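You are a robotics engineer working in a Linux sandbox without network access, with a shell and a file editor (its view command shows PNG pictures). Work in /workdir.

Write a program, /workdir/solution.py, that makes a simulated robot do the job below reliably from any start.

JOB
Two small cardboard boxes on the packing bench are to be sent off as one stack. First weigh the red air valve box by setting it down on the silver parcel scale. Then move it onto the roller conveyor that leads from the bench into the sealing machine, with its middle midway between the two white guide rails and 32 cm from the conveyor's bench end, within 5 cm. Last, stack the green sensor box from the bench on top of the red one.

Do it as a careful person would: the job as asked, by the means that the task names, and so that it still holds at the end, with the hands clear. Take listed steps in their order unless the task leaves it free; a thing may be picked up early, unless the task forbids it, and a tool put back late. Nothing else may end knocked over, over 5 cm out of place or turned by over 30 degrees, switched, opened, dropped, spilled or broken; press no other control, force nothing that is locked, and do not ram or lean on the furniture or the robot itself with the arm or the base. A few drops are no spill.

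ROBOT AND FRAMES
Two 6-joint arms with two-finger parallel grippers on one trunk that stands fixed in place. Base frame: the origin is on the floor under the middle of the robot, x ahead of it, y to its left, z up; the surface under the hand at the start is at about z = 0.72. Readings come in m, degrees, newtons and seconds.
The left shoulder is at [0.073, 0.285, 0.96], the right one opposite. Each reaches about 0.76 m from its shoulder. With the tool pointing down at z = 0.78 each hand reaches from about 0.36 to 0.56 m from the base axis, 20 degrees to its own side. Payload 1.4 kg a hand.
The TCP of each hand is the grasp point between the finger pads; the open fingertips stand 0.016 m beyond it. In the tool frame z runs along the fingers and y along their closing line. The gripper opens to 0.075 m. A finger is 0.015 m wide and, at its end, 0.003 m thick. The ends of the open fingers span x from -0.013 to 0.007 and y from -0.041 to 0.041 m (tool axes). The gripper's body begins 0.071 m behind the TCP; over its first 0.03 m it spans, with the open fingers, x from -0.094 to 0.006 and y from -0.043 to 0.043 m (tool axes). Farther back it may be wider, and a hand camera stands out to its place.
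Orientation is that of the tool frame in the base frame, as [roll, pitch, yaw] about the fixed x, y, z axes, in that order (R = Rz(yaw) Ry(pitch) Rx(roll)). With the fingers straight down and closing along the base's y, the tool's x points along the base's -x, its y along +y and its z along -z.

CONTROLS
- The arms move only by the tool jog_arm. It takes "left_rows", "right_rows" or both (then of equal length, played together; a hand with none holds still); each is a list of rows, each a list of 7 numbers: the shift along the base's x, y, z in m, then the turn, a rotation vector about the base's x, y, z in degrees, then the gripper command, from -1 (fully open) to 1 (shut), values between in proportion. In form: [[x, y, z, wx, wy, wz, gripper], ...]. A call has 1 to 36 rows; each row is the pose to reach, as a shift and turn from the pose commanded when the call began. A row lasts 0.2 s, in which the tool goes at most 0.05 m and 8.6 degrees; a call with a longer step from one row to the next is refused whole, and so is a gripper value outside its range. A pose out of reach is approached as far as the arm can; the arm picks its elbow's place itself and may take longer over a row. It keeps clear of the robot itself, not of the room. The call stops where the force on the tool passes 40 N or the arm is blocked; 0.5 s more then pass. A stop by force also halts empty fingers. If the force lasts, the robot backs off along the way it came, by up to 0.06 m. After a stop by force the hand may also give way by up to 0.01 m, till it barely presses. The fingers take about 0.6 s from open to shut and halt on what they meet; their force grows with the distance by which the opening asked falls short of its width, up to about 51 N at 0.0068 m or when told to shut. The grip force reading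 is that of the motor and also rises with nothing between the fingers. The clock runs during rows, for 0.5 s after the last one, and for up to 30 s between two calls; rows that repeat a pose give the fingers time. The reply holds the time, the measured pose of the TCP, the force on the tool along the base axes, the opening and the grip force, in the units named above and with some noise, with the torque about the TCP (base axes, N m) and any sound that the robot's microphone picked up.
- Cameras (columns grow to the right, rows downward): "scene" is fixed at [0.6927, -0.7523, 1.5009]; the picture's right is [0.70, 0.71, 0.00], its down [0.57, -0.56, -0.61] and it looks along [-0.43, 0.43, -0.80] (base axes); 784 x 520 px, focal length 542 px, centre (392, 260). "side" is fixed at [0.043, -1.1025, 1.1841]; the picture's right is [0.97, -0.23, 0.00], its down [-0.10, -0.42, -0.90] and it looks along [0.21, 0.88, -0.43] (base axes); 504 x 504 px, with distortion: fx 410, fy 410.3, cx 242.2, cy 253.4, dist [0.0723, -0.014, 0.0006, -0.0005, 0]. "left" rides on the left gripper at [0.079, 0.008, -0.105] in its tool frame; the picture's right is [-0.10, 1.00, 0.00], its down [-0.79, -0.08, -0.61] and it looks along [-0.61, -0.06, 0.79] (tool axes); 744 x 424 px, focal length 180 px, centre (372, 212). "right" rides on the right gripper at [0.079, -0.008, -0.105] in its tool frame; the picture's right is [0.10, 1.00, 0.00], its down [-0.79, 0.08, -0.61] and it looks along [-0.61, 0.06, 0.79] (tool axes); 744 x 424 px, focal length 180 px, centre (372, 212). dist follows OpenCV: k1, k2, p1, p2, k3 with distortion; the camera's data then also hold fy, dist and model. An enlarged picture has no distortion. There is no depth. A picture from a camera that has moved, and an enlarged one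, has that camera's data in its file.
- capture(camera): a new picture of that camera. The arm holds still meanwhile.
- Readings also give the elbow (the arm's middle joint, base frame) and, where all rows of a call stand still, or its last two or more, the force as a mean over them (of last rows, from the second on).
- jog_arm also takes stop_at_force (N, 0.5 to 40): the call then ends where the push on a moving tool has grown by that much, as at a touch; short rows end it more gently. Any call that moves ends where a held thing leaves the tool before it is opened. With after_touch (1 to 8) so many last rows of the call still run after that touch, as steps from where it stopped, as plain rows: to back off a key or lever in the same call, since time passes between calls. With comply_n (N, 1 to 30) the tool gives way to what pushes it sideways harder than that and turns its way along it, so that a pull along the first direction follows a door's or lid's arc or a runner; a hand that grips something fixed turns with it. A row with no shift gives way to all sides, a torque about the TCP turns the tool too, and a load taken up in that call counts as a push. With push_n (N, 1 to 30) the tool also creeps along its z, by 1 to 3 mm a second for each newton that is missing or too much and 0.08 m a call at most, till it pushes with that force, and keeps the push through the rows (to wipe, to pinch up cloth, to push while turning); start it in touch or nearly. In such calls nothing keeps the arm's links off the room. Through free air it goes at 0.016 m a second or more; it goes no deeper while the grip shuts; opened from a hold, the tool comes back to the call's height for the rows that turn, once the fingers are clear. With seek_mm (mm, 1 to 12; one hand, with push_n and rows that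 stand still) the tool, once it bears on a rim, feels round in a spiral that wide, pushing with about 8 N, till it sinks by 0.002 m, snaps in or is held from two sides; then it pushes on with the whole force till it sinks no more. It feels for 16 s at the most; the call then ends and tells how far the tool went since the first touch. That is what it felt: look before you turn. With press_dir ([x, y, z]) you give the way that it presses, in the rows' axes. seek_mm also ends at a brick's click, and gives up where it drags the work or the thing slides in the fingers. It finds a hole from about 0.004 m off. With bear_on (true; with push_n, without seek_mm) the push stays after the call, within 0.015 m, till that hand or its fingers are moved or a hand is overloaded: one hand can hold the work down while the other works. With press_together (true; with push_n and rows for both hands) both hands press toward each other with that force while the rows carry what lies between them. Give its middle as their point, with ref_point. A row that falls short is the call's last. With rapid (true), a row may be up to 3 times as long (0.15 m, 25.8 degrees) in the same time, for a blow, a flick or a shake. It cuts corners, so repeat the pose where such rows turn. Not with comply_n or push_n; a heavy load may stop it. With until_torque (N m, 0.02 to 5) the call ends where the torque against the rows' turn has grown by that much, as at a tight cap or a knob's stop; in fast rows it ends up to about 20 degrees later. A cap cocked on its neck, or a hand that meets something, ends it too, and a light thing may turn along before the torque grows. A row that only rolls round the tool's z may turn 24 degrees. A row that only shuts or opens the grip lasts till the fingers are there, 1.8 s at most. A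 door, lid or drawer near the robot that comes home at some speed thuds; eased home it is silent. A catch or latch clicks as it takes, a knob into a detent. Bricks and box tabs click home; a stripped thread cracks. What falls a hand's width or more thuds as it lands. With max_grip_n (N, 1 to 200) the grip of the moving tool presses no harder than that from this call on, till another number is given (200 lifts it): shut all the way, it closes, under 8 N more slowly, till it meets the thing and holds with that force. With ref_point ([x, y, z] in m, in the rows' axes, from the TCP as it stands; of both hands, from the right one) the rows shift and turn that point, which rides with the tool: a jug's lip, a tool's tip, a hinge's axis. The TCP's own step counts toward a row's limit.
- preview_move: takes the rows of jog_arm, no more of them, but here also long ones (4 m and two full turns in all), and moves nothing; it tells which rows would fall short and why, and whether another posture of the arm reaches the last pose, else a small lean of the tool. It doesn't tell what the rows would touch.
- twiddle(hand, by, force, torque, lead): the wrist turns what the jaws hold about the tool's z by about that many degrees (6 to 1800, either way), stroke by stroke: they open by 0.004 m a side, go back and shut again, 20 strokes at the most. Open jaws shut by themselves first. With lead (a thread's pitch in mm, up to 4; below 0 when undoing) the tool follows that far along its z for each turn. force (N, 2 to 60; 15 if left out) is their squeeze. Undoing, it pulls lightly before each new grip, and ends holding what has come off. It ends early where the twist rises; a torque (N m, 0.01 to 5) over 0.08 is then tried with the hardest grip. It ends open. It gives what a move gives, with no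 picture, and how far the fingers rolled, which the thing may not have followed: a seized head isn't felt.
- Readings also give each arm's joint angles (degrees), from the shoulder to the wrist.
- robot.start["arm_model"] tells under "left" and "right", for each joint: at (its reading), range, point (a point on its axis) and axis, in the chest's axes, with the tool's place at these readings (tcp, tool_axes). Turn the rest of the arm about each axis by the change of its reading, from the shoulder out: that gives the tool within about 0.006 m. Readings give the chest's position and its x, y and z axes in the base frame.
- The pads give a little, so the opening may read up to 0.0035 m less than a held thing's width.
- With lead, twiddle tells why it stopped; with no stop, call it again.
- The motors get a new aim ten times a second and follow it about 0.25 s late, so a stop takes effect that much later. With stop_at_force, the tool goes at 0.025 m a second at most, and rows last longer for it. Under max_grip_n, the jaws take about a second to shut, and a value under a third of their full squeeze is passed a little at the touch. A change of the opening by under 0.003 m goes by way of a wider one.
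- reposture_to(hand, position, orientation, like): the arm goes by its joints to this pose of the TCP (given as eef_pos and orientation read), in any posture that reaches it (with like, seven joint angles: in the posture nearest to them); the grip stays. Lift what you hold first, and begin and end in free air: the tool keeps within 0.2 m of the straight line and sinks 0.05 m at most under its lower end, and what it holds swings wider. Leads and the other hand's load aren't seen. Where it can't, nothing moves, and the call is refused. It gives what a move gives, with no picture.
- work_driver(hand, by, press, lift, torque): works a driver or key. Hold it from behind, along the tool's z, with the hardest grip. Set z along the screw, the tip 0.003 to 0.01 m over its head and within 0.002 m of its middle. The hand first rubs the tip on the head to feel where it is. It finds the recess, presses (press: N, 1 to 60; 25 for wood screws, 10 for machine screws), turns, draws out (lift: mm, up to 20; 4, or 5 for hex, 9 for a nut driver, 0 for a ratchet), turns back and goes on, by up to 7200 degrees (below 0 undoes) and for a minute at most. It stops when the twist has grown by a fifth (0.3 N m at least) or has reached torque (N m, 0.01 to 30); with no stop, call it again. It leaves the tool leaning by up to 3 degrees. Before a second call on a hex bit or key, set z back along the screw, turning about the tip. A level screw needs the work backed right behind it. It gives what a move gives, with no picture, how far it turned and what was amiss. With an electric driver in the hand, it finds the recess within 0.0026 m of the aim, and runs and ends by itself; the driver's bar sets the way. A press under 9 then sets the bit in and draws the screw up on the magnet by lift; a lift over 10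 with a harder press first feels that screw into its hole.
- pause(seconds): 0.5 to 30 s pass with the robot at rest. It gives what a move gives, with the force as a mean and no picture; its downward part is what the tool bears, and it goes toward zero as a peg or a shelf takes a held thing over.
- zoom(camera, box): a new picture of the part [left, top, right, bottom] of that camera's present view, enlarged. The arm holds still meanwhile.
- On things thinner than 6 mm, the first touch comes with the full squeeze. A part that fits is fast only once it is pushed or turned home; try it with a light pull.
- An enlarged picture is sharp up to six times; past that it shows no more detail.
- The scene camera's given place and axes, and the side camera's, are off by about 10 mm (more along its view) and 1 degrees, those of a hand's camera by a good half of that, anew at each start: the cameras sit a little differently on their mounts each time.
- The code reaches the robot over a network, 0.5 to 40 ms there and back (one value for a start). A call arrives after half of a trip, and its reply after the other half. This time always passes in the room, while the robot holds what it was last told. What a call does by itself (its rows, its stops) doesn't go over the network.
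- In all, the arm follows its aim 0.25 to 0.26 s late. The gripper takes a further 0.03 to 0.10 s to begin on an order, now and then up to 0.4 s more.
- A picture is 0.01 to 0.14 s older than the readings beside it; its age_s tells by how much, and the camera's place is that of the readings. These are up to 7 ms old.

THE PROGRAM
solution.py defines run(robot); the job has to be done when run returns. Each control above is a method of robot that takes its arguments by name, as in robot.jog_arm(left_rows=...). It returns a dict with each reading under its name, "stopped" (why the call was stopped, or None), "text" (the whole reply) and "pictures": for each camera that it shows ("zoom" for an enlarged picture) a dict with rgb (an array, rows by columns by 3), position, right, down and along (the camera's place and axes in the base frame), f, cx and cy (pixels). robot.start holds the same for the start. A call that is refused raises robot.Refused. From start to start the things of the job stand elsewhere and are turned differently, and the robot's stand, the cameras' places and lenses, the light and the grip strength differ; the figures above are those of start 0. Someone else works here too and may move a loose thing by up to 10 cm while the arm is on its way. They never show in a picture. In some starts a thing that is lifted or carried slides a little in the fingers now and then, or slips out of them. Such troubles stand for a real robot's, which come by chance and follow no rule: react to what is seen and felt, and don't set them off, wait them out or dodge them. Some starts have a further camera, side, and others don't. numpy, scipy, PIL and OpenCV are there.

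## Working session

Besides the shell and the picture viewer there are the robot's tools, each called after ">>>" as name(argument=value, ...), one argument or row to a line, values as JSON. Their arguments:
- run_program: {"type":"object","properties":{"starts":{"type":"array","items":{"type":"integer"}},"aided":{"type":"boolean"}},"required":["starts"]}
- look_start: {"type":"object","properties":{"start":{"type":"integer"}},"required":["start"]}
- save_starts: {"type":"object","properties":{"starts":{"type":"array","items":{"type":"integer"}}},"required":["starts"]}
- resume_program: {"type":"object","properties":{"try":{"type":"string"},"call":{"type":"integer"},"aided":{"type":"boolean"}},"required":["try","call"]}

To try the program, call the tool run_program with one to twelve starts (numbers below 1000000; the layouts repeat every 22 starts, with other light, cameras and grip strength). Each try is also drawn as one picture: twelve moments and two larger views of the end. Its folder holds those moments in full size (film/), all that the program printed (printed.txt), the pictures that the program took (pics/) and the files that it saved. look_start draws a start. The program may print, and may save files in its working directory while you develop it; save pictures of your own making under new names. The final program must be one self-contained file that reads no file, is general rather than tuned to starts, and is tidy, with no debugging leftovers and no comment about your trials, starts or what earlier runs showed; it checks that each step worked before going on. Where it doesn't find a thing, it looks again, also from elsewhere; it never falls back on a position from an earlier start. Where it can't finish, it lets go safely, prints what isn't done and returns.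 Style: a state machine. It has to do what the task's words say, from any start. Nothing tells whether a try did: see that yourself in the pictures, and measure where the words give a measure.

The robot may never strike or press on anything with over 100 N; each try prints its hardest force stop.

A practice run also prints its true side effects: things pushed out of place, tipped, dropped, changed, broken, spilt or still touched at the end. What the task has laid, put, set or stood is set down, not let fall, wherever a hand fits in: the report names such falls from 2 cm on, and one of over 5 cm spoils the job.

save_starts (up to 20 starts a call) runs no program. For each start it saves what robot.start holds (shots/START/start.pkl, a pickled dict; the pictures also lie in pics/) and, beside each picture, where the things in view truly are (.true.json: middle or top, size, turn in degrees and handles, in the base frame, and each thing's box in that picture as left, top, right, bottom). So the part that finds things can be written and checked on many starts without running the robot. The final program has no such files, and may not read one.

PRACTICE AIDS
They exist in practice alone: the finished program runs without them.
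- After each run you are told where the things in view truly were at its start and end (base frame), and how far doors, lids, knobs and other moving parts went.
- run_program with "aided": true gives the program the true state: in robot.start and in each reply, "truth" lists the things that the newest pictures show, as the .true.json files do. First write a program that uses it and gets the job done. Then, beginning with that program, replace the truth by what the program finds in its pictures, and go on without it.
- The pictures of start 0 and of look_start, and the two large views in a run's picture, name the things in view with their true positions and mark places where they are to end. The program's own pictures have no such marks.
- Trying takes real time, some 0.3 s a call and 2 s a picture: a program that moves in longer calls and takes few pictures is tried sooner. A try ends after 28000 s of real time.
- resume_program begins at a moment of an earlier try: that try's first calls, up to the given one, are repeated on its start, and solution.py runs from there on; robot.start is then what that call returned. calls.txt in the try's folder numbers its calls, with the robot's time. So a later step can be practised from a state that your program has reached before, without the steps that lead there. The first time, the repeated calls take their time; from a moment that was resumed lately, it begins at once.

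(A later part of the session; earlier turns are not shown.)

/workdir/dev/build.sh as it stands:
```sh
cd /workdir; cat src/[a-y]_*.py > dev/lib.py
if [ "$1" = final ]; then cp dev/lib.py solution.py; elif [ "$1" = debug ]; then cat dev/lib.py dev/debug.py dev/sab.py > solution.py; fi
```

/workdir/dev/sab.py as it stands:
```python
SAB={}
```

>>> run_program(
  starts=[1111,1112,1113,1114,1115,1116,1117,1118,1119,1120,1121],
)

```text
start 1111: the program ran to its end; ended at 112 s after 83 calls; force stops 0; side effects: none; picture: runs/035_start1111/film.png
truly, at the start (base frame, m): parts pack middle [0.381, -0.22, 0.747], turned 98.0 degrees; parcel scale pan top [0.426, -0.5, 0.74], turned 90.0 degrees; infeed conveyor top [0.025, -0.537, 0.72], turned 90.0 degrees; parts pack middle [0.542, -0.262, 0.742], turned 35.0 degrees; parcel scale middle [0.444, -0.5, 0.731], turned 90.0 degrees; measuring jug middle [0.45, 0.18, 0.794], turned 70.0 degrees; parcel scale tare button middle [0.53, -0.445, 0.741], slid to -0.0 (shut 0.0, open 0.002); first infeed roller middle [0.308, -0.568, 0.698], turned to 0.0 degrees (shut 0.0, open 360.0); second infeed roller middle [0.247, -0.568, 0.698], turned to 0.0 degrees (shut 0.0, open 360.0); third infeed roller middle [0.185, -0.568, 0.698], turned to 0.0 degrees (shut 0.0, open 360.0); fourth infeed roller middle [0.124, -0.568, 0.698], turned to 0.0 degrees (shut 0.0, open 360.0); fifth infeed roller middle [0.062, -0.568, 0.698], turned to 0.0 degrees (shut 0.0, open 360.0)
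truly, at the end (base frame, m): parts pack middle [0.032, -0.535, 0.745], turned -3.0 degrees; parcel scale pan top [0.426, -0.5, 0.74], turned 90.0 degrees; infeed conveyor top [0.025, -0.537, 0.72], turned 90.0 degrees; parts pack middle [0.03, -0.535, 0.79], turned -2.0 degrees; pen pot middle [0.43, 0.59, 0.771], turned 90.0 degrees; measuring jug middle [0.45, 0.18, 0.794], turned 70.0 degrees; parcel scale middle [0.444, -0.5, 0.731], turned 90.0 degrees; spray bottle trigger middle [0.596, 0.557, 0.947], turned to -0.0 degrees (shut 0.0, open 20.0); parcel scale tare button middle [0.53, -0.445, 0.741], slid to -0.0 (shut 0.0, open 0.002); second infeed roller middle [0.247, -0.568, 0.698], turned to 0.0 degrees (shut 0.0, open 360.0); first infeed roller middle [0.308, -0.568, 0.698], turned to 0.0 degrees (shut 0.0, open 360.0); third infeed roller middle [0.185, -0.568, 0.698], turned to 0.0 degrees (shut 0.0, open 360.0); fourth infeed roller middle [0.124, -0.568, 0.698], turned to 0.0 degrees (shut 0.0, open 360.0)
truly, parts that move: parcel scale tare button slides from 0 (shut) to 2 (open) mm: -0 at the start, -0 to -0 on the way, -0 at the end; first infeed roller turns from 0 (shut) to 360 (open) degrees: 0 at the start, 0 to 0 on the way, 0 at the end; second infeed roller turns from 0 (shut) to 360 (open) degrees: 0 at the start, 0 to 0 on the way, 0 at the end; third infeed roller turns from 0 (shut) to 360 (open) degrees: 0 at the start, 0 to 0 on the way, 0 at the end; fourth infeed roller turns from 0 (shut) to 360 (open) degrees: 0 at the start, 0 to 0 on the way, 0 at the end; fifth infeed roller turns from 0 (shut) to 360 (open) degrees: 0 at the start, 0 to 0 on the way, 0 at the end; spray bottle trigger turns from 0 (shut) to 20 (open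) degrees: -0 at the start, -0 to -0 on the way, -0 at the end; sixth infeed roller turns from 0 (shut) to 360 (open) degrees: 0 at the start, 0 to 0 on the way, 0 at the end
The red box is weighed.
Done: the red box is weighed and lies on the conveyor, with the green box on top.

start 1112: the program ran to its end; ended at 380 s after 284 calls; force stops 0; side effects: pack tipped; pack on the floor; pack was dropped, not set down; picture: runs/035_start1112/film.png
truly, at the start (base frame, m): parts pack middle [0.485, -0.245, 0.747], turned 114.0 degrees; parcel scale pan top [0.562, -0.482, 0.74], turned 90.0 degrees; infeed conveyor top [0.125, -0.586, 0.72], turned 90.0 degrees; parts pack middle [0.683, -0.16, 0.742], turned -72.0 degrees; measuring jug middle [0.55, 0.13, 0.794], turned 70.0 degrees; parcel scale middle [0.58, -0.482, 0.731], turned 90.0 degrees; second infeed roller middle [0.347, -0.618, 0.698], turned to 0.0 degrees (shut 0.0, open 360.0); third infeed roller middle [0.285, -0.618, 0.698], turned to 0.0 degrees (shut 0.0, open 360.0); first infeed roller middle [0.408, -0.618, 0.698], turned to 0.0 degrees (shut 0.0, open 360.0); fourth infeed roller middle [0.224, -0.618, 0.698], turned to 0.0 degrees (shut 0.0, open 360.0); fifth infeed roller middle [0.162, -0.618, 0.698], turned to 0.0 degrees (shut 0.0, open 360.0); parcel scale tare button middle [0.666, -0.427, 0.741], slid to -0.0 (shut 0.0, open 0.002)
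truly, at the end (base frame, m): parts pack middle [0.13, -0.596, 0.745], turned 1.0 degrees; parcel scale pan top [0.562, -0.482, 0.74], turned 90.0 degrees; infeed conveyor top [0.125, -0.586, 0.72], turned 90.0 degrees; parts pack middle [0.388, -0.241, 0.027], turned 92.0 degrees; pen pot middle [0.53, 0.54, 0.771], turned 90.0 degrees; third infeed roller middle [0.285, -0.618, 0.698], turned to 0.0 degrees (shut 0.0, open 360.0); parcel scale middle [0.58, -0.482, 0.731], turned 90.0 degrees; fourth infeed roller middle [0.224, -0.618, 0.698], turned to 0.0 degrees (shut 0.0, open 360.0); second infeed roller middle [0.347, -0.618, 0.698], turned to 0.0 degrees (shut 0.0, open 360.0); fifth infeed roller middle [0.162, -0.618, 0.698], turned to -0.1 degrees (shut 0.0, open 360.0); first infeed roller middle [0.408, -0.618, 0.698], turned to 0.0 degrees (shut 0.0, open 360.0)
truly, parts that move: second infeed roller turns from 0 (shut) to 360 (open) degrees: 0 at the start, 0 to 0 on the way, 0 at the end; third infeed roller turns from 0 (shut) to 360 (open) degrees: 0 at the start, 0 to 0 on the way, 0 at the end; first infeed roller turns from 0 (shut) to 360 (open) degrees: 0 at the start, 0 to 0 on the way, 0 at the end; fourth infeed roller turns from 0 (shut) to 360 (open) degrees: 0 at the start, 0 to 0 on the way, 0 at the end; fifth infeed roller turns from 0 (shut) to 360 (open) degrees: 0 at the start, -0.1 to 0 on the way, -0.1 at the end; parcel scale tare button slides from 0 (shut) to 2 (open) mm: -0 at the start, -0 to -0 on the way, -0 at the end; sixth infeed roller turns from 0 (shut) to 360 (open) degrees: 0 at the start, -0.1 to 0 on the way, -0.1 at the end; seventh infeed roller turns from 0 (shut) to 360 (open) degrees: 0 at the start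, 0 to 0 on the way, 0 at the end
The red box is weighed.
grasp: the arm fell short
grasp: the arm fell short
grasp: the arm fell short
recover: the arm fell short
grasp: the hand is empty
The green box has left the hand.
grasp: the arm fell short
recover: the arm fell short
The green box is nowhere to be seen.
Not done: stacking the green box on it

start 1113: the program ran to its end; ended at 175 s after 140 calls; force stops 0; side effects: none; picture: runs/035_start1113/film.png
truly, at the start (base frame, m): parts pack middle [0.448, 0.175, 0.747], turned -29.0 degrees; parcel scale pan top [0.684, 0.048, 0.74], turned 135.0 degrees; infeed conveyor top [0.362, -0.326, 0.72], turned 135.0 degrees; parts pack middle [0.564, 0.247, 0.742], turned -133.0 degrees; third infeed roller middle [0.497, -0.235, 0.698], turned to 0.0 degrees (shut 0.0, open 360.0); fourth infeed roller middle [0.454, -0.279, 0.698], turned to 0.0 degrees (shut 0.0, open 360.0); second infeed roller middle [0.541, -0.192, 0.698], turned to 0.0 degrees (shut 0.0, open 360.0); fifth infeed roller middle [0.41, -0.322, 0.698], turned to 0.0 degrees (shut 0.0, open 360.0); first infeed roller middle [0.584, -0.148, 0.698], turned to 0.0 degrees (shut 0.0, open 360.0); sixth infeed roller middle [0.367, -0.366, 0.698], turned to 0.0 degrees (shut 0.0, open 360.0); measuring jug middle [0.192, 0.521, 0.794], turned 148.0 degrees; seventh infeed roller middle [0.323, -0.409, 0.698], turned to 0.0 degrees (shut 0.0, open 360.0); eighth infeed roller middle [0.28, -0.453, 0.698], turned to 0.0 degrees (shut 0.0, open 360.0); plain side flap of box a-twelve middle [0.626, 0.52, 1.025], turned to -5.0 degrees (shut 90.0, open -10.0); parcel scale middle [0.697, 0.061, 0.731], turned 135.0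 degrees; ninth infeed roller middle [0.236, -0.496, 0.698], turned to 0.0 degrees (shut 0.0, open 360.0)
truly, at the end (base frame, m): parts pack middle [0.37, -0.318, 0.745], turned 46.0 degrees; parcel scale pan top [0.684, 0.048, 0.74], turned 135.0 degrees; infeed conveyor top [0.362, -0.326, 0.72], turned 135.0 degrees; parts pack middle [0.38, -0.316, 0.79], turned -134.0 degrees; measuring jug middle [0.192, 0.521, 0.794], turned 148.0 degrees; sixth infeed roller middle [0.367, -0.366, 0.698], turned to -0.0 degrees (shut 0.0, open 360.0); seventh infeed roller middle [0.323, -0.409, 0.698], turned to 0.0 degrees (shut 0.0, open 360.0); fifth infeed roller middle [0.41, -0.322, 0.698], turned to -0.0 degrees (shut 0.0, open 360.0); eighth infeed roller middle [0.28, -0.453, 0.698], turned to 0.0 degrees (shut 0.0, open 360.0); fourth infeed roller middle [0.454, -0.279, 0.698], turned to 0.0 degrees (shut 0.0, open 360.0); ninth infeed roller middle [0.236, -0.496, 0.698], turned to 0.0 degrees (shut 0.0, open 360.0); third infeed roller middle [0.497, -0.235, 0.698], turned to 0.0 degrees (shut 0.0, open 360.0); flap kicker middle [0.082, -0.593, 1.141], turned to -0.0 degrees (shut 0.0, open 92.0); tenth infeed roller middle [0.193, -0.54, 0.698], turned to 0.0 degrees (shut 0.0, open 360.0); plain side flap of box a-twelve middle [0.626, 0.52, 1.025], turned to -5.0 degrees (shut 90.0, open -10.0); second infeed roller middle [0.541, -0.192, 0.698], turned to 0.0 degrees (shut 0.0, open 360.0)
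truly, parts that move: third infeed roller turns from 0 (shut) to 360 (open) degrees: 0 at the start, 0 to 0 on the way, 0 at the end; fourth infeed roller turns from 0 (shut) to 360 (open) degrees: 0 at the start, 0 to 0 on the way, 0 at the end; second infeed roller turns from 0 (shut) to 360 (open) degrees: 0 at the start, 0 to 0 on the way, 0 at the end; fifth infeed roller turns from 0 (shut) to 360 (open) degrees: 0 at the start, 0 to 0 on the way, -0 at the end; first infeed roller turns from 0 (shut) to 360 (open) degrees: 0 at the start, 0 to 0 on the way, 0 at the end; sixth infeed roller turns from 0 (shut) to 360 (open) degrees: 0 at the start, 0 to 0 on the way, -0 at the end; seventh infeed roller turns from 0 (shut) to 360 (open) degrees: 0 at the start, 0 to 0 on the way, 0 at the end; eighth infeed roller turns from 0 (shut) to 360 (open) degrees: 0 at the start, 0 to 0 on the way, 0 at the end
The red box is weighed.
Done: the red box is weighed and lies on the conveyor, with the green box on top.

start 1114: the program ran to its end; ended at 138 s after 109 calls; force stops 0; side effects: none; picture: runs/035_start1114/film.png
truly, at the start (base frame, m): parts pack middle [0.414, -0.224, 0.747], turned 89.0 degrees; parcel scale pan top [0.512, -0.512, 0.74], turned 90.0 degrees; infeed conveyor top [0.075, -0.586, 0.72], turned 90.0 degrees; parts pack middle [0.638, -0.186, 0.742], turned -86.0 degrees; measuring jug middle [0.5, 0.13, 0.794], turned 70.0 degrees; parcel scale middle [0.53, -0.512, 0.731], turned 90.0 degrees; second infeed roller middle [0.297, -0.618, 0.698], turned to 0.0 degrees (shut 0.0, open 360.0); first infeed roller middle [0.358, -0.618, 0.698], turned to 0.0 degrees (shut 0.0, open 360.0); parcel scale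 tare button middle [0.616, -0.457, 0.741], slid to -0.0 (shut 0.0, open 0.002); third infeed roller middle [0.235, -0.618, 0.698], turned to 0.0 degrees (shut 0.0, open 360.0); fourth infeed roller middle [0.174, -0.618, 0.698], turned to 0.0 degrees (shut 0.0, open 360.0); fifth infeed roller middle [0.112, -0.618, 0.698], turned to 0.0 degrees (shut 0.0, open 360.0)
truly, at the end (base frame, m): parts pack middle [0.081, -0.594, 0.745], turned -1.0 degrees; parcel scale pan top [0.512, -0.512, 0.74], turned 90.0 degrees; infeed conveyor top [0.075, -0.586, 0.72], turned 90.0 degrees; parts pack middle [0.081, -0.601, 0.79], turned 178.0 degrees; pen pot middle [0.48, 0.54, 0.771], turned 90.0 degrees; spray bottle trigger middle [0.646, 0.507, 0.947], turned to -0.0 degrees (shut 0.0, open 20.0); parcel scale middle [0.53, -0.512, 0.731], turned 90.0 degrees; measuring jug middle [0.5, 0.13, 0.794], turned 70.0 degrees; second infeed roller middle [0.297, -0.618, 0.698], turned to 0.0 degrees (shut 0.0, open 360.0); third infeed roller middle [0.235, -0.618, 0.698], turned to 0.0 degrees (shut 0.0, open 360.0); first infeed roller middle [0.358, -0.618, 0.698], turned to 0.0 degrees (shut 0.0, open 360.0); fourth infeed roller middle [0.174, -0.618, 0.698], turned to 0.0 degrees (shut 0.0, open 360.0)
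truly, parts that move: second infeed roller turns from 0 (shut) to 360 (open) degrees: 0 at the start, 0 to 0 on the way, 0 at the end; first infeed roller turns from 0 (shut) to 360 (open) degrees: 0 at the start, 0 to 0 on the way, 0 at the end; parcel scale tare button slides from 0 (shut) to 2 (open) mm: -0 at the start, -0 to -0 on the way, -0 at the end; third infeed roller turns from 0 (shut) to 360 (open) degrees: 0 at the start, 0 to 0 on the way, 0 at the end; fourth infeed roller turns from 0 (shut) to 360 (open) degrees: 0 at the start, 0 to 0 on the way, 0 at the end; fifth infeed roller turns from 0 (shut) to 360 (open) degrees: 0 at the start, 0 to 0 on the way, 0 at the end; spray bottle trigger turns from 0 (shut) to 20 (open) degrees: -0 at the start, -0 to -0 on the way, -0 at the end; sixth infeed roller turns from 0 (shut) to 360 (open) degrees: 0 at the start, 0 to 0 on the way, 0 at the end
The red box is weighed.
Done: the red box is weighed and lies on the conveyor, with the green box on top.

start 1115: the program ran to its end; ended at 153 s after 113 calls; force stops 0; side effects: none; picture: runs/035_start1115/film.png
truly, at the start (base frame, m): parts pack middle [0.433, -0.248, 0.747], turned -50.0 degrees; parcel scale pan top [0.512, -0.559, 0.74], turned 90.0 degrees; infeed conveyor top [0.075, -0.537, 0.72], turned 90.0 degrees; parts pack middle [0.655, -0.315, 0.742], turned 79.0 degrees; second infeed roller middle [0.297, -0.568, 0.698], turned to 0.0 degrees (shut 0.0, open 360.0); first infeed roller middle [0.358, -0.568, 0.698], turned to 0.0 degrees (shut 0.0, open 360.0); third infeed roller middle [0.235, -0.568, 0.698], turned to 0.0 degrees (shut 0.0, open 360.0); measuring jug middle [0.5, 0.18, 0.794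], turned 70.0 degrees; fourth infeed roller middle [0.174, -0.568, 0.698], turned to 0.0 degrees (shut 0.0, open 360.0); parcel scale middle [0.53, -0.559, 0.731], turned 90.0 degrees; fifth infeed roller middle [0.112, -0.568, 0.698], turned to 0.0 degrees (shut 0.0, open 360.0); parcel scale tare button middle [0.616, -0.504, 0.741], slid to -0.0 (shut 0.0, open 0.002); sixth infeed roller middle [0.051, -0.568, 0.698], turned to 0.0 degrees (shut 0.0, open 360.0); seventh infeed roller middle [-0.011, -0.568, 0.698], turned to 0.0 degrees (shut 0.0, open 360.0)
truly, at the end (base frame, m): parts pack middle [0.08, -0.536, 0.745], turned 0.0 degrees; parcel scale pan top [0.512, -0.559, 0.74], turned 90.0 degrees; infeed conveyor top [0.075, -0.537, 0.72], turned 90.0 degrees; parts pack middle [0.078, -0.542, 0.79], turned -1.0 degrees; pen pot middle [0.48, 0.59, 0.771], turned 90.0 degrees; measuring jug middle [0.5, 0.18, 0.794], turned 70.0 degrees; second infeed roller middle [0.297, -0.568, 0.698], turned to 0.0 degrees (shut 0.0, open 360.0); third infeed roller middle [0.235, -0.568, 0.698], turned to 0.0 degrees (shut 0.0, open 360.0); first infeed roller middle [0.358, -0.568, 0.698], turned to 0.0 degrees (shut 0.0, open 360.0); fourth infeed roller middle [0.174, -0.568, 0.698], turned to 0.0 degrees (shut 0.0, open 360.0); spray bottle trigger middle [0.646, 0.557, 0.947], turned to -0.0 degrees (shut 0.0, open 20.0); fifth infeed roller middle [0.112, -0.568, 0.698], turned to 0.0 degrees (shut 0.0, open 360.0); parcel scale middle [0.53, -0.559, 0.731], turned 90.0 degrees
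truly, parts that move: second infeed roller turns from 0 (shut) to 360 (open) degrees: 0 at the start, 0 to 0 on the way, 0 at the end; first infeed roller turns from 0 (shut) to 360 (open) degrees: 0 at the start, 0 to 0 on the way, 0 at the end; third infeed roller turns from 0 (shut) to 360 (open) degrees: 0 at the start, 0 to 0 on the way, 0 at the end; fourth infeed roller turns from 0 (shut) to 360 (open) degrees: 0 at the start, 0 to 0 on the way, 0 at the end; fifth infeed roller turns from 0 (shut) to 360 (open) degrees: 0 at the start, 0 to 0 on the way, 0 at the end; parcel scale tare button slides from 0 (shut) to 2 (open) mm: -0 at the start, -0 to -0 on the way, -0 at the end; sixth infeed roller turns from 0 (shut) to 360 (open) degrees: 0 at the start, 0 to 0 on the way, 0 at the end; seventh infeed roller turns from 0 (shut) to 360 (open) degrees: 0 at the start, 0 to 0 on the way, 0 at the end
The red box is weighed.
Done: the red box is weighed and lies on the conveyor, with the green box on top.

start 1116: the program ran to its end; ended at 151 s after 109 calls; force stops 0; side effects: none; picture: runs/035_start1116/film.png
truly, at the start (base frame, m): parts pack middle [0.433, 0.168, 0.747], turned -45.0 degrees; parcel scale pan top [0.622, -0.014, 0.74], turned 135.0 degrees; infeed conveyor top [0.362, -0.326, 0.72], turned 135.0 degrees; parts pack middle [0.503, 0.233, 0.742], turned 74.0 degrees; fourth infeed roller middle [0.454, -0.279, 0.698], turned to 0.0 degrees (shut 0.0, open 360.0); third infeed roller middle [0.497, -0.235, 0.698], turned to 0.0 degrees (shut 0.0, open 360.0); fifth infeed roller middle [0.41, -0.322, 0.698], turned to 0.0 degrees (shut 0.0, open 360.0); second infeed roller middle [0.541, -0.192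, 0.698], turned to 0.0 degrees (shut 0.0, open 360.0); sixth infeed roller middle [0.367, -0.366, 0.698], turned to 0.0 degrees (shut 0.0, open 360.0); measuring jug middle [0.192, 0.521, 0.794], turned 148.0 degrees; first infeed roller middle [0.584, -0.148, 0.698], turned to 0.0 degrees (shut 0.0, open 360.0); seventh infeed roller middle [0.323, -0.409, 0.698], turned to 0.0 degrees (shut 0.0, open 360.0); parcel scale tare button middle [0.657, 0.098, 0.741], slid to -0.0 (shut 0.0, open 0.002); parcel scale middle [0.635, -0.001, 0.731], turned 135.0 degrees; eighth infeed roller middle [0.28, -0.453, 0.698], turned to 0.0 degrees (shut 0.0, open 360.0); plain side flap of box a-twelve middle [0.626, 0.52, 1.025], turned to -5.0 degrees (shut 90.0, open -10.0)
truly, at the end (base frame, m): parts pack middle [0.367, -0.315, 0.745], turned 46.0 degrees; parcel scale pan top [0.622, -0.014, 0.74], turned 135.0 degrees; infeed conveyor top [0.362, -0.326, 0.72], turned 135.0 degrees; parts pack middle [0.376, -0.314, 0.79], turned 44.0 degrees; measuring jug middle [0.192, 0.521, 0.794], turned 148.0 degrees; sixth infeed roller middle [0.367, -0.366, 0.698], turned to -0.0 degrees (shut 0.0, open 360.0); seventh infeed roller middle [0.323, -0.409, 0.698], turned to 0.0 degrees (shut 0.0, open 360.0); fifth infeed roller middle [0.41, -0.322, 0.698], turned to -0.0 degrees (shut 0.0, open 360.0); eighth infeed roller middle [0.28, -0.453, 0.698], turned to 0.0 degrees (shut 0.0, open 360.0); fourth infeed roller middle [0.454, -0.279, 0.698], turned to 0.0 degrees (shut 0.0, open 360.0); ninth infeed roller middle [0.236, -0.496, 0.698], turned to 0.0 degrees (shut 0.0, open 360.0); third infeed roller middle [0.497, -0.235, 0.698], turned to 0.0 degrees (shut 0.0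, open 360.0); flap kicker middle [0.082, -0.593, 1.141], turned to -0.0 degrees (shut 0.0, open 92.0); tenth infeed roller middle [0.193, -0.54, 0.698], turned to 0.0 degrees (shut 0.0, open 360.0); plain side flap of box a-twelve middle [0.626, 0.52, 1.025], turned to -5.0 degrees (shut 90.0, open -10.0); second infeed roller middle [0.541, -0.192, 0.698], turned to 0.0 degrees (shut 0.0, open 360.0)
truly, parts that move: fourth infeed roller turns from 0 (shut) to 360 (open) degrees: 0 at the start, 0 to 0 on the way, 0 at the end; third infeed roller turns from 0 (shut) to 360 (open) degrees: 0 at the start, 0 to 0 on the way, 0 at the end; fifth infeed roller turns from 0 (shut) to 360 (open) degrees: 0 at the start, 0 to 0 on the way, -0 at the end; second infeed roller turns from 0 (shut) to 360 (open) degrees: 0 at the start, 0 to 0 on the way, 0 at the end; sixth infeed roller turns from 0 (shut) to 360 (open) degrees: 0 at the start, 0 to 0 on the way, -0 at the end; first infeed roller turns from 0 (shut) to 360 (open) degrees: 0 at the start, 0 to 0 on the way, 0 at the end; seventh infeed roller turns from 0 (shut) to 360 (open) degrees: 0 at the start, 0 to 0 on the way, 0 at the end; parcel scale tare button slides from 0 (shut) to 2 (open) mm: -0 at the start, -0 to -0 on the way, -0 at the end
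The red box is weighed.
Done: the red box is weighed and lies on the conveyor, with the green box on top.

start 1117: the program ran to its end; ended at 132 s after 99 calls; force stops 0; side effects: none; picture: runs/035_start1117/film.png
truly, at the start (base frame, m): parts pack middle [0.498, -0.182, 0.747], turned -75.0 degrees; parcel scale pan top [0.529, -0.45, 0.74], turned 90.0 degrees; infeed conveyor top [0.125, -0.486, 0.72], turned 90.0 degrees; parts pack middle [0.612, -0.213, 0.742], turned 23.0 degrees; fourth infeed roller middle [0.224, -0.518, 0.698], turned to 0.0 degrees (shut 0.0, open 360.0); third infeed roller middle [0.285, -0.518, 0.698], turned to 0.0 degrees (shut 0.0, open 360.0); fifth infeed roller middle [0.162, -0.518, 0.698], turned to 0.0 degrees (shut 0.0, open 360.0); measuring jug middle [0.55, 0.23, 0.794], turned 70.0 degrees; second infeed roller middle [0.347, -0.518, 0.698], turned to 0.0 degrees (shut 0.0, open 360.0); sixth infeed roller middle [0.101, -0.518, 0.698], turned to 0.0 degrees (shut 0.0, open 360.0); first infeed roller middle [0.408, -0.518, 0.698], turned to 0.0 degrees (shut 0.0, open 360.0); seventh infeed roller middle [0.039, -0.518, 0.698], turned to 0.0 degrees (shut 0.0, open 360.0); parcel scale middle [0.547, -0.45, 0.731], turned 90.0 degrees
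truly, at the end (base frame, m): parts pack middle [0.131, -0.507, 0.745], turned -1.0 degrees; parcel scale pan top [0.529, -0.45, 0.74], turned 90.0 degrees; infeed conveyor top [0.125, -0.486, 0.72], turned 90.0 degrees; parts pack middle [0.13, -0.506, 0.79], turned -1.0 degrees; third infeed roller middle [0.285, -0.518, 0.698], turned to 0.0 degrees (shut 0.0, open 360.0); fourth infeed roller middle [0.224, -0.518, 0.698], turned to 0.0 degrees (shut 0.0, open 360.0); second infeed roller middle [0.347, -0.518, 0.698], turned to 0.0 degrees (shut 0.0, open 360.0); fifth infeed roller middle [0.162, -0.518, 0.698], turned to -0.0 degrees (shut 0.0, open 360.0); first infeed roller middle [0.408, -0.518, 0.698], turned to 0.0 degrees (shut 0.0, open 360.0); measuring jug middle [0.55, 0.23, 0.794], turned 70.0 degrees; parcel scale middle [0.547, -0.45, 0.731], turned 90.0 degrees; sixth infeed roller middle [0.101, -0.518, 0.698], turned to -0.0 degrees (shut 0.0, open 360.0); pen pot middle [0.53, 0.64, 0.771], turned 90.0 degrees; seventh infeed roller middle [0.039, -0.518, 0.698], turned to 0.0 degrees (shut 0.0, open 360.0); parcel scale tare button middle [0.633, -0.395, 0.741], slid to -0.0 (shut 0.0, open 0.002)
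truly, parts that move: fourth infeed roller turns from 0 (shut) to 360 (open) degrees: 0 at the start, 0 to 0 on the way, 0 at the end; third infeed roller turns from 0 (shut) to 360 (open) degrees: 0 at the start, 0 to 0 on the way, 0 at the end; fifth infeed roller turns from 0 (shut) to 360 (open) degrees: 0 at the start, 0 to 0 on the way, -0 at the end; second infeed roller turns from 0 (shut) to 360 (open) degrees: 0 at the start, 0 to 0 on the way, 0 at the end; sixth infeed roller turns from 0 (shut) to 360 (open) degrees: 0 at the start, 0 to 0 on the way, -0 at the end; first infeed roller turns from 0 (shut) to 360 (open) degrees: 0 at the start, 0 to 0 on the way, 0 at the end; seventh infeed roller turns from 0 (shut) to 360 (open) degrees: 0 at the start, 0 to 0 on the way, 0 at the end; eighth infeed roller turns from 0 (shut) to 360 (open) degrees: 0 at the start, 0 to 0 on the way, 0 at the end
The red box is weighed.
Done: the red box is weighed and lies on the conveyor, with the green box on top.

start 1118: the program ran to its end; ended at 117 s after 87 calls; force stops 0; side effects: none; picture: runs/035_start1118/film.png
truly, at the start (base frame, m): parts pack middle [0.466, -0.215, 0.747], turned -12.0 degrees; parcel scale pan top [0.462, -0.431, 0.74], turned 90.0 degrees; infeed conveyor top [0.025, -0.536, 0.72], turned 90.0 degrees; parts pack middle [0.551, -0.085, 0.742], turned -33.0 degrees; parcel scale middle [0.48, -0.431, 0.731], turned 90.0 degrees; measuring jug middle [0.45, 0.18, 0.794], turned 70.0 degrees; second infeed roller middle [0.247, -0.568, 0.698], turned to 0.0 degrees (shut 0.0, open 360.0); first infeed roller middle [0.308, -0.568, 0.698], turned to 0.0 degrees (shut 0.0, open 360.0); third infeed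 roller middle [0.185, -0.568, 0.698], turned to 0.0 degrees (shut 0.0, open 360.0); parcel scale tare button middle [0.566, -0.376, 0.741], slid to -0.0 (shut 0.0, open 0.002); fourth infeed roller middle [0.124, -0.568, 0.698], turned to 0.0 degrees (shut 0.0, open 360.0); fifth infeed roller middle [0.062, -0.568, 0.698], turned to 0.0 degrees (shut 0.0, open 360.0); sixth infeed roller middle [0.001, -0.568, 0.698], turned to 0.0 degrees (shut 0.0, open 360.0)
truly, at the end (base frame, m): parts pack middle [0.029, -0.54, 0.745], turned 0.0 degrees; parcel scale pan top [0.462, -0.431, 0.74], turned 90.0 degrees; infeed conveyor top [0.025, -0.536, 0.72], turned 90.0 degrees; parts pack middle [0.032, -0.539, 0.79], turned 179.0 degrees; pen pot middle [0.43, 0.59, 0.771], turned 90.0 degrees; parcel scale middle [0.48, -0.431, 0.731], turned 90.0 degrees; measuring jug middle [0.45, 0.18, 0.794], turned 70.0 degrees; spray bottle trigger middle [0.595, 0.558, 0.947], turned to -0.0 degrees (shut 0.0, open 20.0); parcel scale tare button middle [0.566, -0.376, 0.741], slid to -0.0 (shut 0.0, open 0.002); first infeed roller middle [0.308, -0.568, 0.698], turned to 0.0 degrees (shut 0.0, open 360.0); second infeed roller middle [0.247, -0.568, 0.698], turned to 0.0 degrees (shut 0.0, open 360.0); third infeed roller middle [0.185, -0.568, 0.698], turned to 0.0 degrees (shut 0.0, open 360.0); fourth infeed roller middle [0.124, -0.568, 0.698], turned to 0.0 degrees (shut 0.0, open 360.0); spray bottle middle [0.63, 0.57, 0.857], turned 20.0 degrees
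truly, parts that move: second infeed roller turns from 0 (shut) to 360 (open) degrees: 0 at the start, 0 to 0 on the way, 0 at the end; first infeed roller turns from 0 (shut) to 360 (open) degrees: 0 at the start, 0 to 0 on the way, 0 at the end; third infeed roller turns from 0 (shut) to 360 (open) degrees: 0 at the start, 0 to 0 on the way, 0 at the end; parcel scale tare button slides from 0 (shut) to 2 (open) mm: -0 at the start, -0 to -0 on the way, -0 at the end; fourth infeed roller turns from 0 (shut) to 360 (open) degrees: 0 at the start, 0 to 0 on the way, 0 at the end; fifth infeed roller turns from 0 (shut) to 360 (open) degrees: 0 at the start, 0 to 0 on the way, 0 at the end; sixth infeed roller turns from 0 (shut) to 360 (open) degrees: 0 at the start, 0 to 0.1 on the way, 0.1 at the end; spray bottle trigger turns from 0 (shut) to 20 (open) degrees: -0 at the start, -0 to -0 on the way, -0 at the end
The red box is weighed.
Done: the red box is weighed and lies on the conveyor, with the green box on top.

start 1119: the program ran to its end; ended at 120 s after 95 calls; force stops 0; side effects: none; picture: runs/035_start1119/film.png
truly, at the start (base frame, m): parts pack middle [0.429, -0.418, 0.747], turned 27.0 degrees; parcel scale pan top [0.515, -0.65, 0.74], turned 90.0 degrees; infeed conveyor top [0.025, -0.686, 0.72], turned 90.0 degrees; parts pack middle [0.57, -0.306, 0.742], turned -54.0 degrees; measuring jug middle [0.45, 0.03, 0.794], turned 70.0 degrees; fourth infeed roller middle [0.124, -0.718, 0.698], turned to 0.0 degrees (shut 0.0, open 360.0); third infeed roller middle [0.185, -0.718, 0.698], turned to 0.0 degrees (shut 0.0, open 360.0); fifth infeed roller middle [0.062, -0.718, 0.698], turned to 0.0 degrees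 (shut 0.0, open 360.0); second infeed roller middle [0.247, -0.718, 0.698], turned to 0.0 degrees (shut 0.0, open 360.0); sixth infeed roller middle [0.001, -0.718, 0.698], turned to 0.0 degrees (shut 0.0, open 360.0); first infeed roller middle [0.308, -0.718, 0.698], turned to 0.0 degrees (shut 0.0, open 360.0); seventh infeed roller middle [-0.061, -0.718, 0.698], turned to 0.0 degrees (shut 0.0, open 360.0); eighth infeed roller middle [-0.122, -0.718, 0.698], turned to 0.0 degrees (shut 0.0, open 360.0)
truly, at the end (base frame, m): parts pack middle [0.032, -0.683, 0.745], turned -3.0 degrees; parcel scale pan top [0.515, -0.65, 0.74], turned 90.0 degrees; infeed conveyor top [0.025, -0.686, 0.72], turned 90.0 degrees; parts pack middle [0.035, -0.674, 0.79], turned 177.0 degrees; pen pot middle [0.43, 0.44, 0.771], turned 90.0 degrees; spray bottle trigger middle [0.596, 0.407, 0.947], turned to -0.0 degrees (shut 0.0, open 20.0); spray bottle middle [0.63, 0.42, 0.857], turned 20.0 degrees; measuring jug middle [0.45, 0.03, 0.794], turned 70.0 degrees
truly, parts that move: fourth infeed roller turns from 0 (shut) to 360 (open) degrees: 0 at the start, 0 to 0 on the way, 0 at the end; third infeed roller turns from 0 (shut) to 360 (open) degrees: 0 at the start, 0 to 0 on the way, 0 at the end; fifth infeed roller turns from 0 (shut) to 360 (open) degrees: 0 at the start, 0 to 0 on the way, -0 at the end; second infeed roller turns from 0 (shut) to 360 (open) degrees: 0 at the start, 0 to 0 on the way, 0 at the end; sixth infeed roller turns from 0 (shut) to 360 (open) degrees: 0 at the start, 0 to 0 on the way, 0 at the end; first infeed roller turns from 0 (shut) to 360 (open) degrees: 0 at the start, 0 to 0 on the way, 0 at the end; seventh infeed roller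 turns from 0 (shut) to 360 (open) degrees: 0 at the start, 0 to 0 on the way, 0 at the end; eighth infeed roller turns from 0 (shut) to 360 (open) degrees: 0 at the start, 0 to 0 on the way, 0 at the end
The red box is weighed.
check_delivery: the arm fell short
Done: the red box is weighed and lies on the conveyor, with the green box on top.

start 1120: the program ran to its end; ended at 148 s after 110 calls; force stops 0; side effects: none; picture: runs/035_start1120/film.png
truly, at the start (base frame, m): parts pack middle [0.338, 0.275, 0.747], turned -169.0 degrees; parcel scale pan top [0.568, 0.312, 0.74], turned 180.0 degrees; infeed conveyor top [0.536, -0.125, 0.72], turned 180.0 degrees; parts pack middle [0.299, 0.377, 0.742], turned -1.0 degrees; plain side flap of box a-twelve middle [0.125, 0.66, 1.025], turned to -5.0 degrees (shut 90.0, open -10.0); fourth infeed roller middle [0.568, -0.027, 0.698], turned to 0.0 degrees (shut 0.0, open 360.0); third infeed roller middle [0.568, 0.035, 0.698], turned to 0.0 degrees (shut 0.0, open 360.0); parcel scale tare button middle [0.513, 0.416, 0.741], slid to -0.0 (shut 0.0, open 0.002); fifth infeed roller middle [0.568, -0.088, 0.698], turned to 0.0 degrees (shut 0.0, open 360.0); second infeed roller middle [0.568, 0.096, 0.698], turned to 0.0 degrees (shut 0.0, open 360.0); sixth infeed roller middle [0.568, -0.15, 0.698], turned to 0.0 degrees (shut 0.0, open 360.0); first infeed roller middle [0.568, 0.158, 0.698], turned to 0.0 degrees (shut 0.0, open 360.0); parcel scale middle [0.568, 0.33, 0.731], turned 180.0 degrees; seventh infeed roller middle [0.568, -0.211, 0.698], turned to 0.0 degrees (shut 0.0, open 360.0); sealed parcel middle [0.53, 0.6, 0.772], turned -177.0 degrees
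truly, at the end (base frame, m): parts pack middle [0.532, -0.12, 0.745], turned -78.0 degrees; parcel scale pan top [0.568, 0.312, 0.74], turned 180.0 degrees; infeed conveyor top [0.536, -0.125, 0.72], turned 180.0 degrees; parts pack middle [0.518, -0.125, 0.79], turned -78.0 degrees; plain side flap of box a-twelve middle [0.125, 0.66, 1.025], turned to -5.0 degrees (shut 90.0, open -10.0); parcel scale tare button middle [0.513, 0.416, 0.741], slid to -0.0 (shut 0.0, open 0.002); flap kicker middle [0.527, -0.512, 1.141], turned to -0.0 degrees (shut 0.0, open 92.0); sealed parcel middle [0.53, 0.6, 0.772], turned -177.0 degrees; near end flap of the unmarked box middle [0.536, -0.607, 0.949], turned to 86.7 degrees (shut 90.0, open -10.0); eighth infeed roller middle [0.568, -0.272, 0.698], turned to 0.0 degrees (shut 0.0, open 360.0); ninth infeed roller middle [0.568, -0.334, 0.698], turned to 0.0 degrees (shut 0.0, open 360.0); parcel scale middle [0.568, 0.33, 0.731], turned 180.0 degrees; seventh infeed roller middle [0.568, -0.211, 0.698], turned to 0.0 degrees (shut 0.0, open 360.0); tenth infeed roller middle [0.568, -0.395, 0.698], turned to 0.0 degrees (shut 0.0, open 360.0); sixth infeed roller middle [0.568, -0.15, 0.698], turned to 0.0 degrees (shut 0.0, open 360.0); eleventh infeed roller middle [0.568, -0.457, 0.698], turned to 0.0 degrees (shut 0.0, open 360.0)
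truly, parts that move: plain side flap of box a-twelve turns from 90 (shut) to -10 (open) degrees: -5 at the start, -5 to -5 on the way, -5 at the end; fourth infeed roller turns from 0 (shut) to 360 (open) degrees: 0 at the start, 0 to 0 on the way, 0 at the end; third infeed roller turns from 0 (shut) to 360 (open) degrees: 0 at the start, 0 to 0 on the way, 0 at the end; parcel scale tare button slides from 0 (shut) to 2 (open) mm: -0 at the start, -0 to -0 on the way, -0 at the end; fifth infeed roller turns from 0 (shut) to 360 (open) degrees: 0 at the start, 0 to 0 on the way, 0 at the end; second infeed roller turns from 0 (shut) to 360 (open) degrees: 0 at the start, 0 to 0 on the way, 0 at the end; sixth infeed roller turns from 0 (shut) to 360 (open) degrees: 0 at the start, 0 to 0 on the way, 0 at the end; first infeed roller turns from 0 (shut) to 360 (open) degrees: 0 at the start, 0 to 0 on the way, 0 at the end
The red box is weighed.
Done: the red box is weighed and lies on the conveyor, with the green box on top.

start 1121: the program ran to its end; ended at 139 s after 107 calls; force stops 0; side effects: none; picture: runs/035_start1121/film.png
truly, at the start (base frame, m): parts pack middle [0.461, -0.155, 0.747], turned 66.0 degrees; parcel scale pan top [0.512, -0.498, 0.74], turned 90.0 degrees; infeed conveyor top [0.075, -0.586, 0.72], turned 90.0 degrees; parts pack middle [0.673, -0.198, 0.742], turned -28.0 degrees; measuring jug middle [0.5, 0.13, 0.794], turned 70.0 degrees; parcel scale middle [0.53, -0.498, 0.731], turned 90.0 degrees; third infeed roller middle [0.235, -0.618, 0.698], turned to 0.0 degrees (shut 0.0, open 360.0); second infeed roller middle [0.297, -0.618, 0.698], turned to 0.0 degrees (shut 0.0, open 360.0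); fourth infeed roller middle [0.174, -0.618, 0.698], turned to 0.0 degrees (shut 0.0, open 360.0); first infeed roller middle [0.358, -0.618, 0.698], turned to 0.0 degrees (shut 0.0, open 360.0)
truly, at the end (base frame, m): parts pack middle [0.082, -0.585, 0.745], turned -4.0 degrees; parcel scale pan top [0.512, -0.498, 0.74], turned 90.0 degrees; infeed conveyor top [0.075, -0.586, 0.72], turned 90.0 degrees; parts pack middle [0.088, -0.593, 0.79], turned 177.0 degrees; pen pot middle [0.48, 0.54, 0.771], turned 90.0 degrees; spray bottle trigger middle [0.646, 0.507, 0.947], turned to -0.0 degrees (shut 0.0, open 20.0); parcel scale middle [0.53, -0.498, 0.731], turned 90.0 degrees; measuring jug middle [0.5, 0.13, 0.794], turned 70.0 degrees; second infeed roller middle [0.297, -0.618, 0.698], turned to 0.0 degrees (shut 0.0, open 360.0); third infeed roller middle [0.235, -0.618, 0.698], turned to 0.0 degrees (shut 0.0, open 360.0); first infeed roller middle [0.358, -0.618, 0.698], turned to 0.0 degrees (shut 0.0, open 360.0); parcel scale tare button middle [0.616, -0.443, 0.741], slid to -0.0 (shut 0.0, open 0.002); fourth infeed roller middle [0.174, -0.618, 0.698], turned to 0.0 degrees (shut 0.0, open 360.0)
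truly, parts that move: third infeed roller turns from 0 (shut) to 360 (open) degrees: 0 at the start, 0 to 0 on the way, 0 at the end; second infeed roller turns from 0 (shut) to 360 (open) degrees: 0 at the start, 0 to 0 on the way, 0 at the end; fourth infeed roller turns from 0 (shut) to 360 (open) degrees: 0 at the start, 0 to 0 on the way, 0 at the end; first infeed roller turns from 0 (shut) to 360 (open) degrees: 0 at the start, 0 to 0 on the way, 0 at the end; spray bottle trigger turns from 0 (shut) to 20 (open) degrees: -0 at the start, -0 to -0 on the way, -0 at the end; fifth infeed roller turns from 0 (shut) to 360 (open) degrees: 0 at the start, 0 to 0 on the way, 0 at the end; sixth infeed roller turns from 0 (shut) to 360 (open) degrees: 0 at the start, 0 to 0 on the way, 0 at the end; seventh infeed roller turns from 0 (shut) to 360 (open) degrees: 0 at the start, 0 to 0 on the way, 0 at the end
The red box is weighed.
carry: stopped in row 12 (right hand): the held thing left the tool; the commanded pose is now the measured one
The green box has left the hand.
Done: the red box is weighed and lies on the conveyor, with the green box on top.
```

View /workdir/runs/035_start1112/film.png

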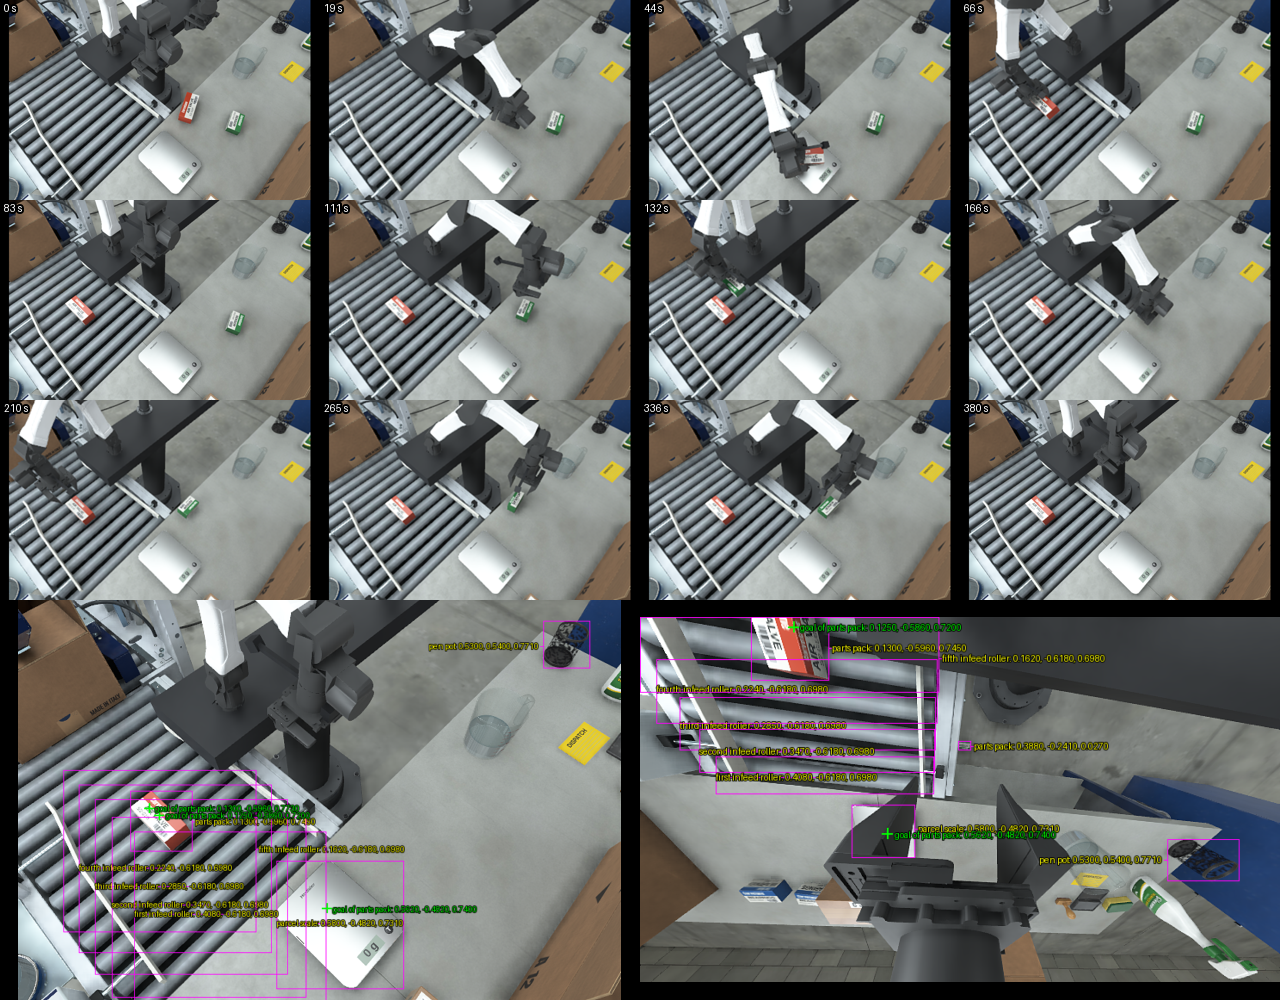

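```bash
cd /workdir; cp solution.py dev/final_035.py; head -c 1500 runs/035_start1112/calls.txt; echo; wc runs/035_start1112/calls.txt; ls runs/035_start1112/pics | grep png | tr '\n' ' '
```

```text
1 0.1 s capture
2 1.2 s zoom
3 7.5 s jog_arm
4 9.6 s jog_arm
5 9.6 s capture
6 13.8 s jog_arm
7 13.8 s capture
8 15.3 s jog_arm
9 16.0 s jog_arm
10 16.0 s capture
11 18.4 s jog_arm
12 19.1 s jog_arm
13 19.1 s capture
14 20.8 s jog_arm
15 22.0 s jog_arm
16 22.7 s jog_arm
17 22.7 s capture
18 26.2 s jog_arm
19 26.2 s capture
20 30.2 s jog_arm
21 30.2 s capture
22 33.5 s jog_arm
23 33.5 s capture
24 35.8 s jog_arm
25 36.6 s jog_arm
26 38.1 s jog_arm
27 39.2 s jog_arm
28 40.3 s jog_arm
29 41.4 s jog_arm
30 42.5 s jog_arm
31 44.3 s jog_arm
32 46.2 s jog_arm
33 48.7 s pause
34 48.7 s capture
35 50.3 s jog_arm
36 51.0 s jog_arm
37 51.0 s capture
38 52.4 s jog_arm
39 53.1 s jog_arm
40 53.1 s capture
41 55.4 s jog_arm
42 56.1 s jog_arm
43 56.8 s jog_arm
44 57.6 s jog_arm
45 57.6 s capture
46 59.4 s jog_arm
47 60.5 s jog_arm
48 61.4 s jog_arm
49 61.4 s capture
50 66.3 s jog_arm
51 67.0 s jog_arm
52 67.0 s capture
53 68.1 s jog_arm
54 68.1 s capture
55 69.7 s jog_arm
56 71.4 s jog_arm
57 72.3 s jog_arm
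58 73.6 s jog_arm
59 75.5 s jog_arm
60 76.6 s pause
61 76.6 s capture
62 82.3 s jog_arm
63 83.2 s jog_arm
64 83.2 s capture
65 83.6 s capture
66 88.1 s jog_arm
67 88.1 s capture
68 91.9 s jog_arm
69 93.4 s jog_arm
70 94.6 s jog_arm
71 94.6 s capture
72 95.6 s jog_arm
73 95.6 s capture
74 97.6 s jog_arm
75 98.7 s jog_arm
76 100.2 s jog_arm
77 100.2 s capture
78 101.8 s jog_arm
79 101.8 s capture
80 103.4 s jog_arm
81 103.4 s capture
82 105.0 s jog_arm
83 105.0 s capture
84 106.6 s jog_arm

 284 1136 5465 runs/035_start1112/calls.txt
000_left.png 000_right.png 000_scene.png 000_side.png 001_scene.png 002_zoom.png 006_right.png 009_right.png 012_right.png 016_right.png 020_right.png 023_right.png 025_right.png 028_right.png 041_right.png 045_right.png 048_right.png 054_right.png 059_right.png 063_right.png 065_right.png 074_right.png 078_scene.png 079_side.png 081_right.png 086_right.png 088_right.png 093_right.png 095_right.png 098_right.png 100_right.png 106_right.png 108_right.png 114_right.png 120_right.png 123_right.png 127_right.png 130_right.png 139_right.png 142_right.png 144_right.png 147_right.png 150_right.png 154_right.png 157_right.png 159_right.png 171_right.png 174_right.png 176_right.png 178_right.png 186_right.png 190_right.png 192_right.png 195_right.png 199_right.png 208_right.png 210_right.png 225_right.png 228_right.png 232_right.png 237_right.png 240_right.png 245_right.png 247_right.png 253_right.png 257_right.png 261_right.png 265_right.png 274_right.png 277_right.png 279_right.png 283_right.png 296_right.png 298_right.png 299_scene.png 300_side.png 301_right.png 303_scene.png 304_side.png 305_right.png 307_right.png 309_right.png 311_right.png 313_right.png 316_left.png 318_left.png 320_left.png 
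```

```bash
cd /workdir; sh dev/build.sh debug; python - <<'EOF'
import cv2,numpy as np,json
ids=[81,86,88,93,95,98,100,106,108,114,120,123,127,130,139,142,144,147,150,154,157,159,171,174,176,178,186,190,192,195,199,208,210,225,228,232,237,240,245,247,253,257,261,265,274,277,279,283]
def sheet(ids,name):
    ims=[]
    for i in ids:
        im=cv2.imread(f'runs/035_start1112/pics/{i:03d}_right.png')[0:330,172:572]; im=cv2.resize(im,(264,218),interpolation=cv2.INTER_AREA)
        cv2.putText(im,str(i),(3,14),0,0.5,(0,255,255),1); ims.append(im)
    cv2.imwrite(name,np.vstack([np.hstack(ims[i:i+6]) for i in range(0,len(ims),6)]))
sheet(ids[:24],'dev/s1.png'); sheet(ids[24:],'dev/s2.png')
EOF
```

```text
(no output)
```

>>> run_program(
  starts=[1112],
  aided=true,
)

```text
start 1112: the program ran to its end; ended at 304 s after 245 calls; force stops 0; side effects: none; picture: runs/036_start1112/film.png
truly, at the start (base frame, m): parts pack middle [0.485, -0.245, 0.747], turned 114.0 degrees; parcel scale pan top [0.562, -0.482, 0.74], turned 90.0 degrees; infeed conveyor top [0.125, -0.586, 0.72], turned 90.0 degrees; parts pack middle [0.683, -0.16, 0.742], turned -72.0 degrees; measuring jug middle [0.55, 0.13, 0.794], turned 70.0 degrees; parcel scale middle [0.58, -0.482, 0.731], turned 90.0 degrees; second infeed roller middle [0.347, -0.618, 0.698], turned to 0.0 degrees (shut 0.0, open 360.0); third infeed roller middle [0.285, -0.618, 0.698], turned to 0.0 degrees (shut 0.0, open 360.0); first infeed roller middle [0.408, -0.618, 0.698], turned to 0.0 degrees (shut 0.0, open 360.0); fourth infeed roller middle [0.224, -0.618, 0.698], turned to 0.0 degrees (shut 0.0, open 360.0); fifth infeed roller middle [0.162, -0.618, 0.698], turned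 to 0.0 degrees (shut 0.0, open 360.0); parcel scale tare button middle [0.666, -0.427, 0.741], slid to -0.0 (shut 0.0, open 0.002)
truly, at the end (base frame, m): parts pack middle [0.131, -0.587, 0.745], turned 0.0 degrees; parcel scale pan top [0.562, -0.482, 0.74], turned 90.0 degrees; infeed conveyor top [0.125, -0.586, 0.72], turned 90.0 degrees; parts pack middle [0.135, -0.594, 0.79], turned -179.0 degrees; pen pot middle [0.53, 0.54, 0.771], turned 90.0 degrees; parcel scale middle [0.58, -0.482, 0.731], turned 90.0 degrees; third infeed roller middle [0.285, -0.618, 0.698], turned to 0.0 degrees (shut 0.0, open 360.0); fourth infeed roller middle [0.224, -0.618, 0.698], turned to 0.0 degrees (shut 0.0, open 360.0); second infeed roller middle [0.347, -0.618, 0.698], turned to 0.0 degrees (shut 0.0, open 360.0)
truly, parts that move: second infeed roller turns from 0 (shut) to 360 (open) degrees: 0 at the start, 0 to 0 on the way, 0 at the end; third infeed roller turns from 0 (shut) to 360 (open) degrees: 0 at the start, 0 to 0 on the way, 0 at the end; first infeed roller turns from 0 (shut) to 360 (open) degrees: 0 at the start, 0 to 0 on the way, 0 at the end; fourth infeed roller turns from 0 (shut) to 360 (open) degrees: 0 at the start, 0 to 0 on the way, 0 at the end; fifth infeed roller turns from 0 (shut) to 360 (open) degrees: 0 at the start, 0 to 0 on the way, -0 at the end; parcel scale tare button slides from 0 (shut) to 2 (open) mm: -0 at the start, -0 to -0 on the way, -0 at the end; sixth infeed roller turns from 0 (shut) to 360 (open) degrees: 0 at the start, 0 to 0 on the way, -0 at the end; seventh infeed roller turns from 0 (shut) to 360 (open) degrees: 0 at the start, 0 to 0 on the way, 0 at the end
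regrip: stopped in row 3 (right hand): the held thing left the tool; the commanded pose is now the measured one
The red box has left the hand.
grasp: the arm fell short
The red box is weighed.
grasp: stopped in row 1 (right hand): the held thing left the tool; the commanded pose is now the measured one
The red box has left the hand.
regrip: stopped in row 1 (right hand): the held thing left the tool; the commanded pose is now the measured one
The red box has left the hand.
grasp: stopped in row 1 (right hand): the held thing left the tool; the commanded pose is now the measured one
The green box has left the hand.
regrip: stopped in row 1 (right hand): the held thing left the tool; the commanded pose is now the measured one
The green box has left the hand.
Done: the red box is weighed and lies on the conveyor, with the green box on top.
```

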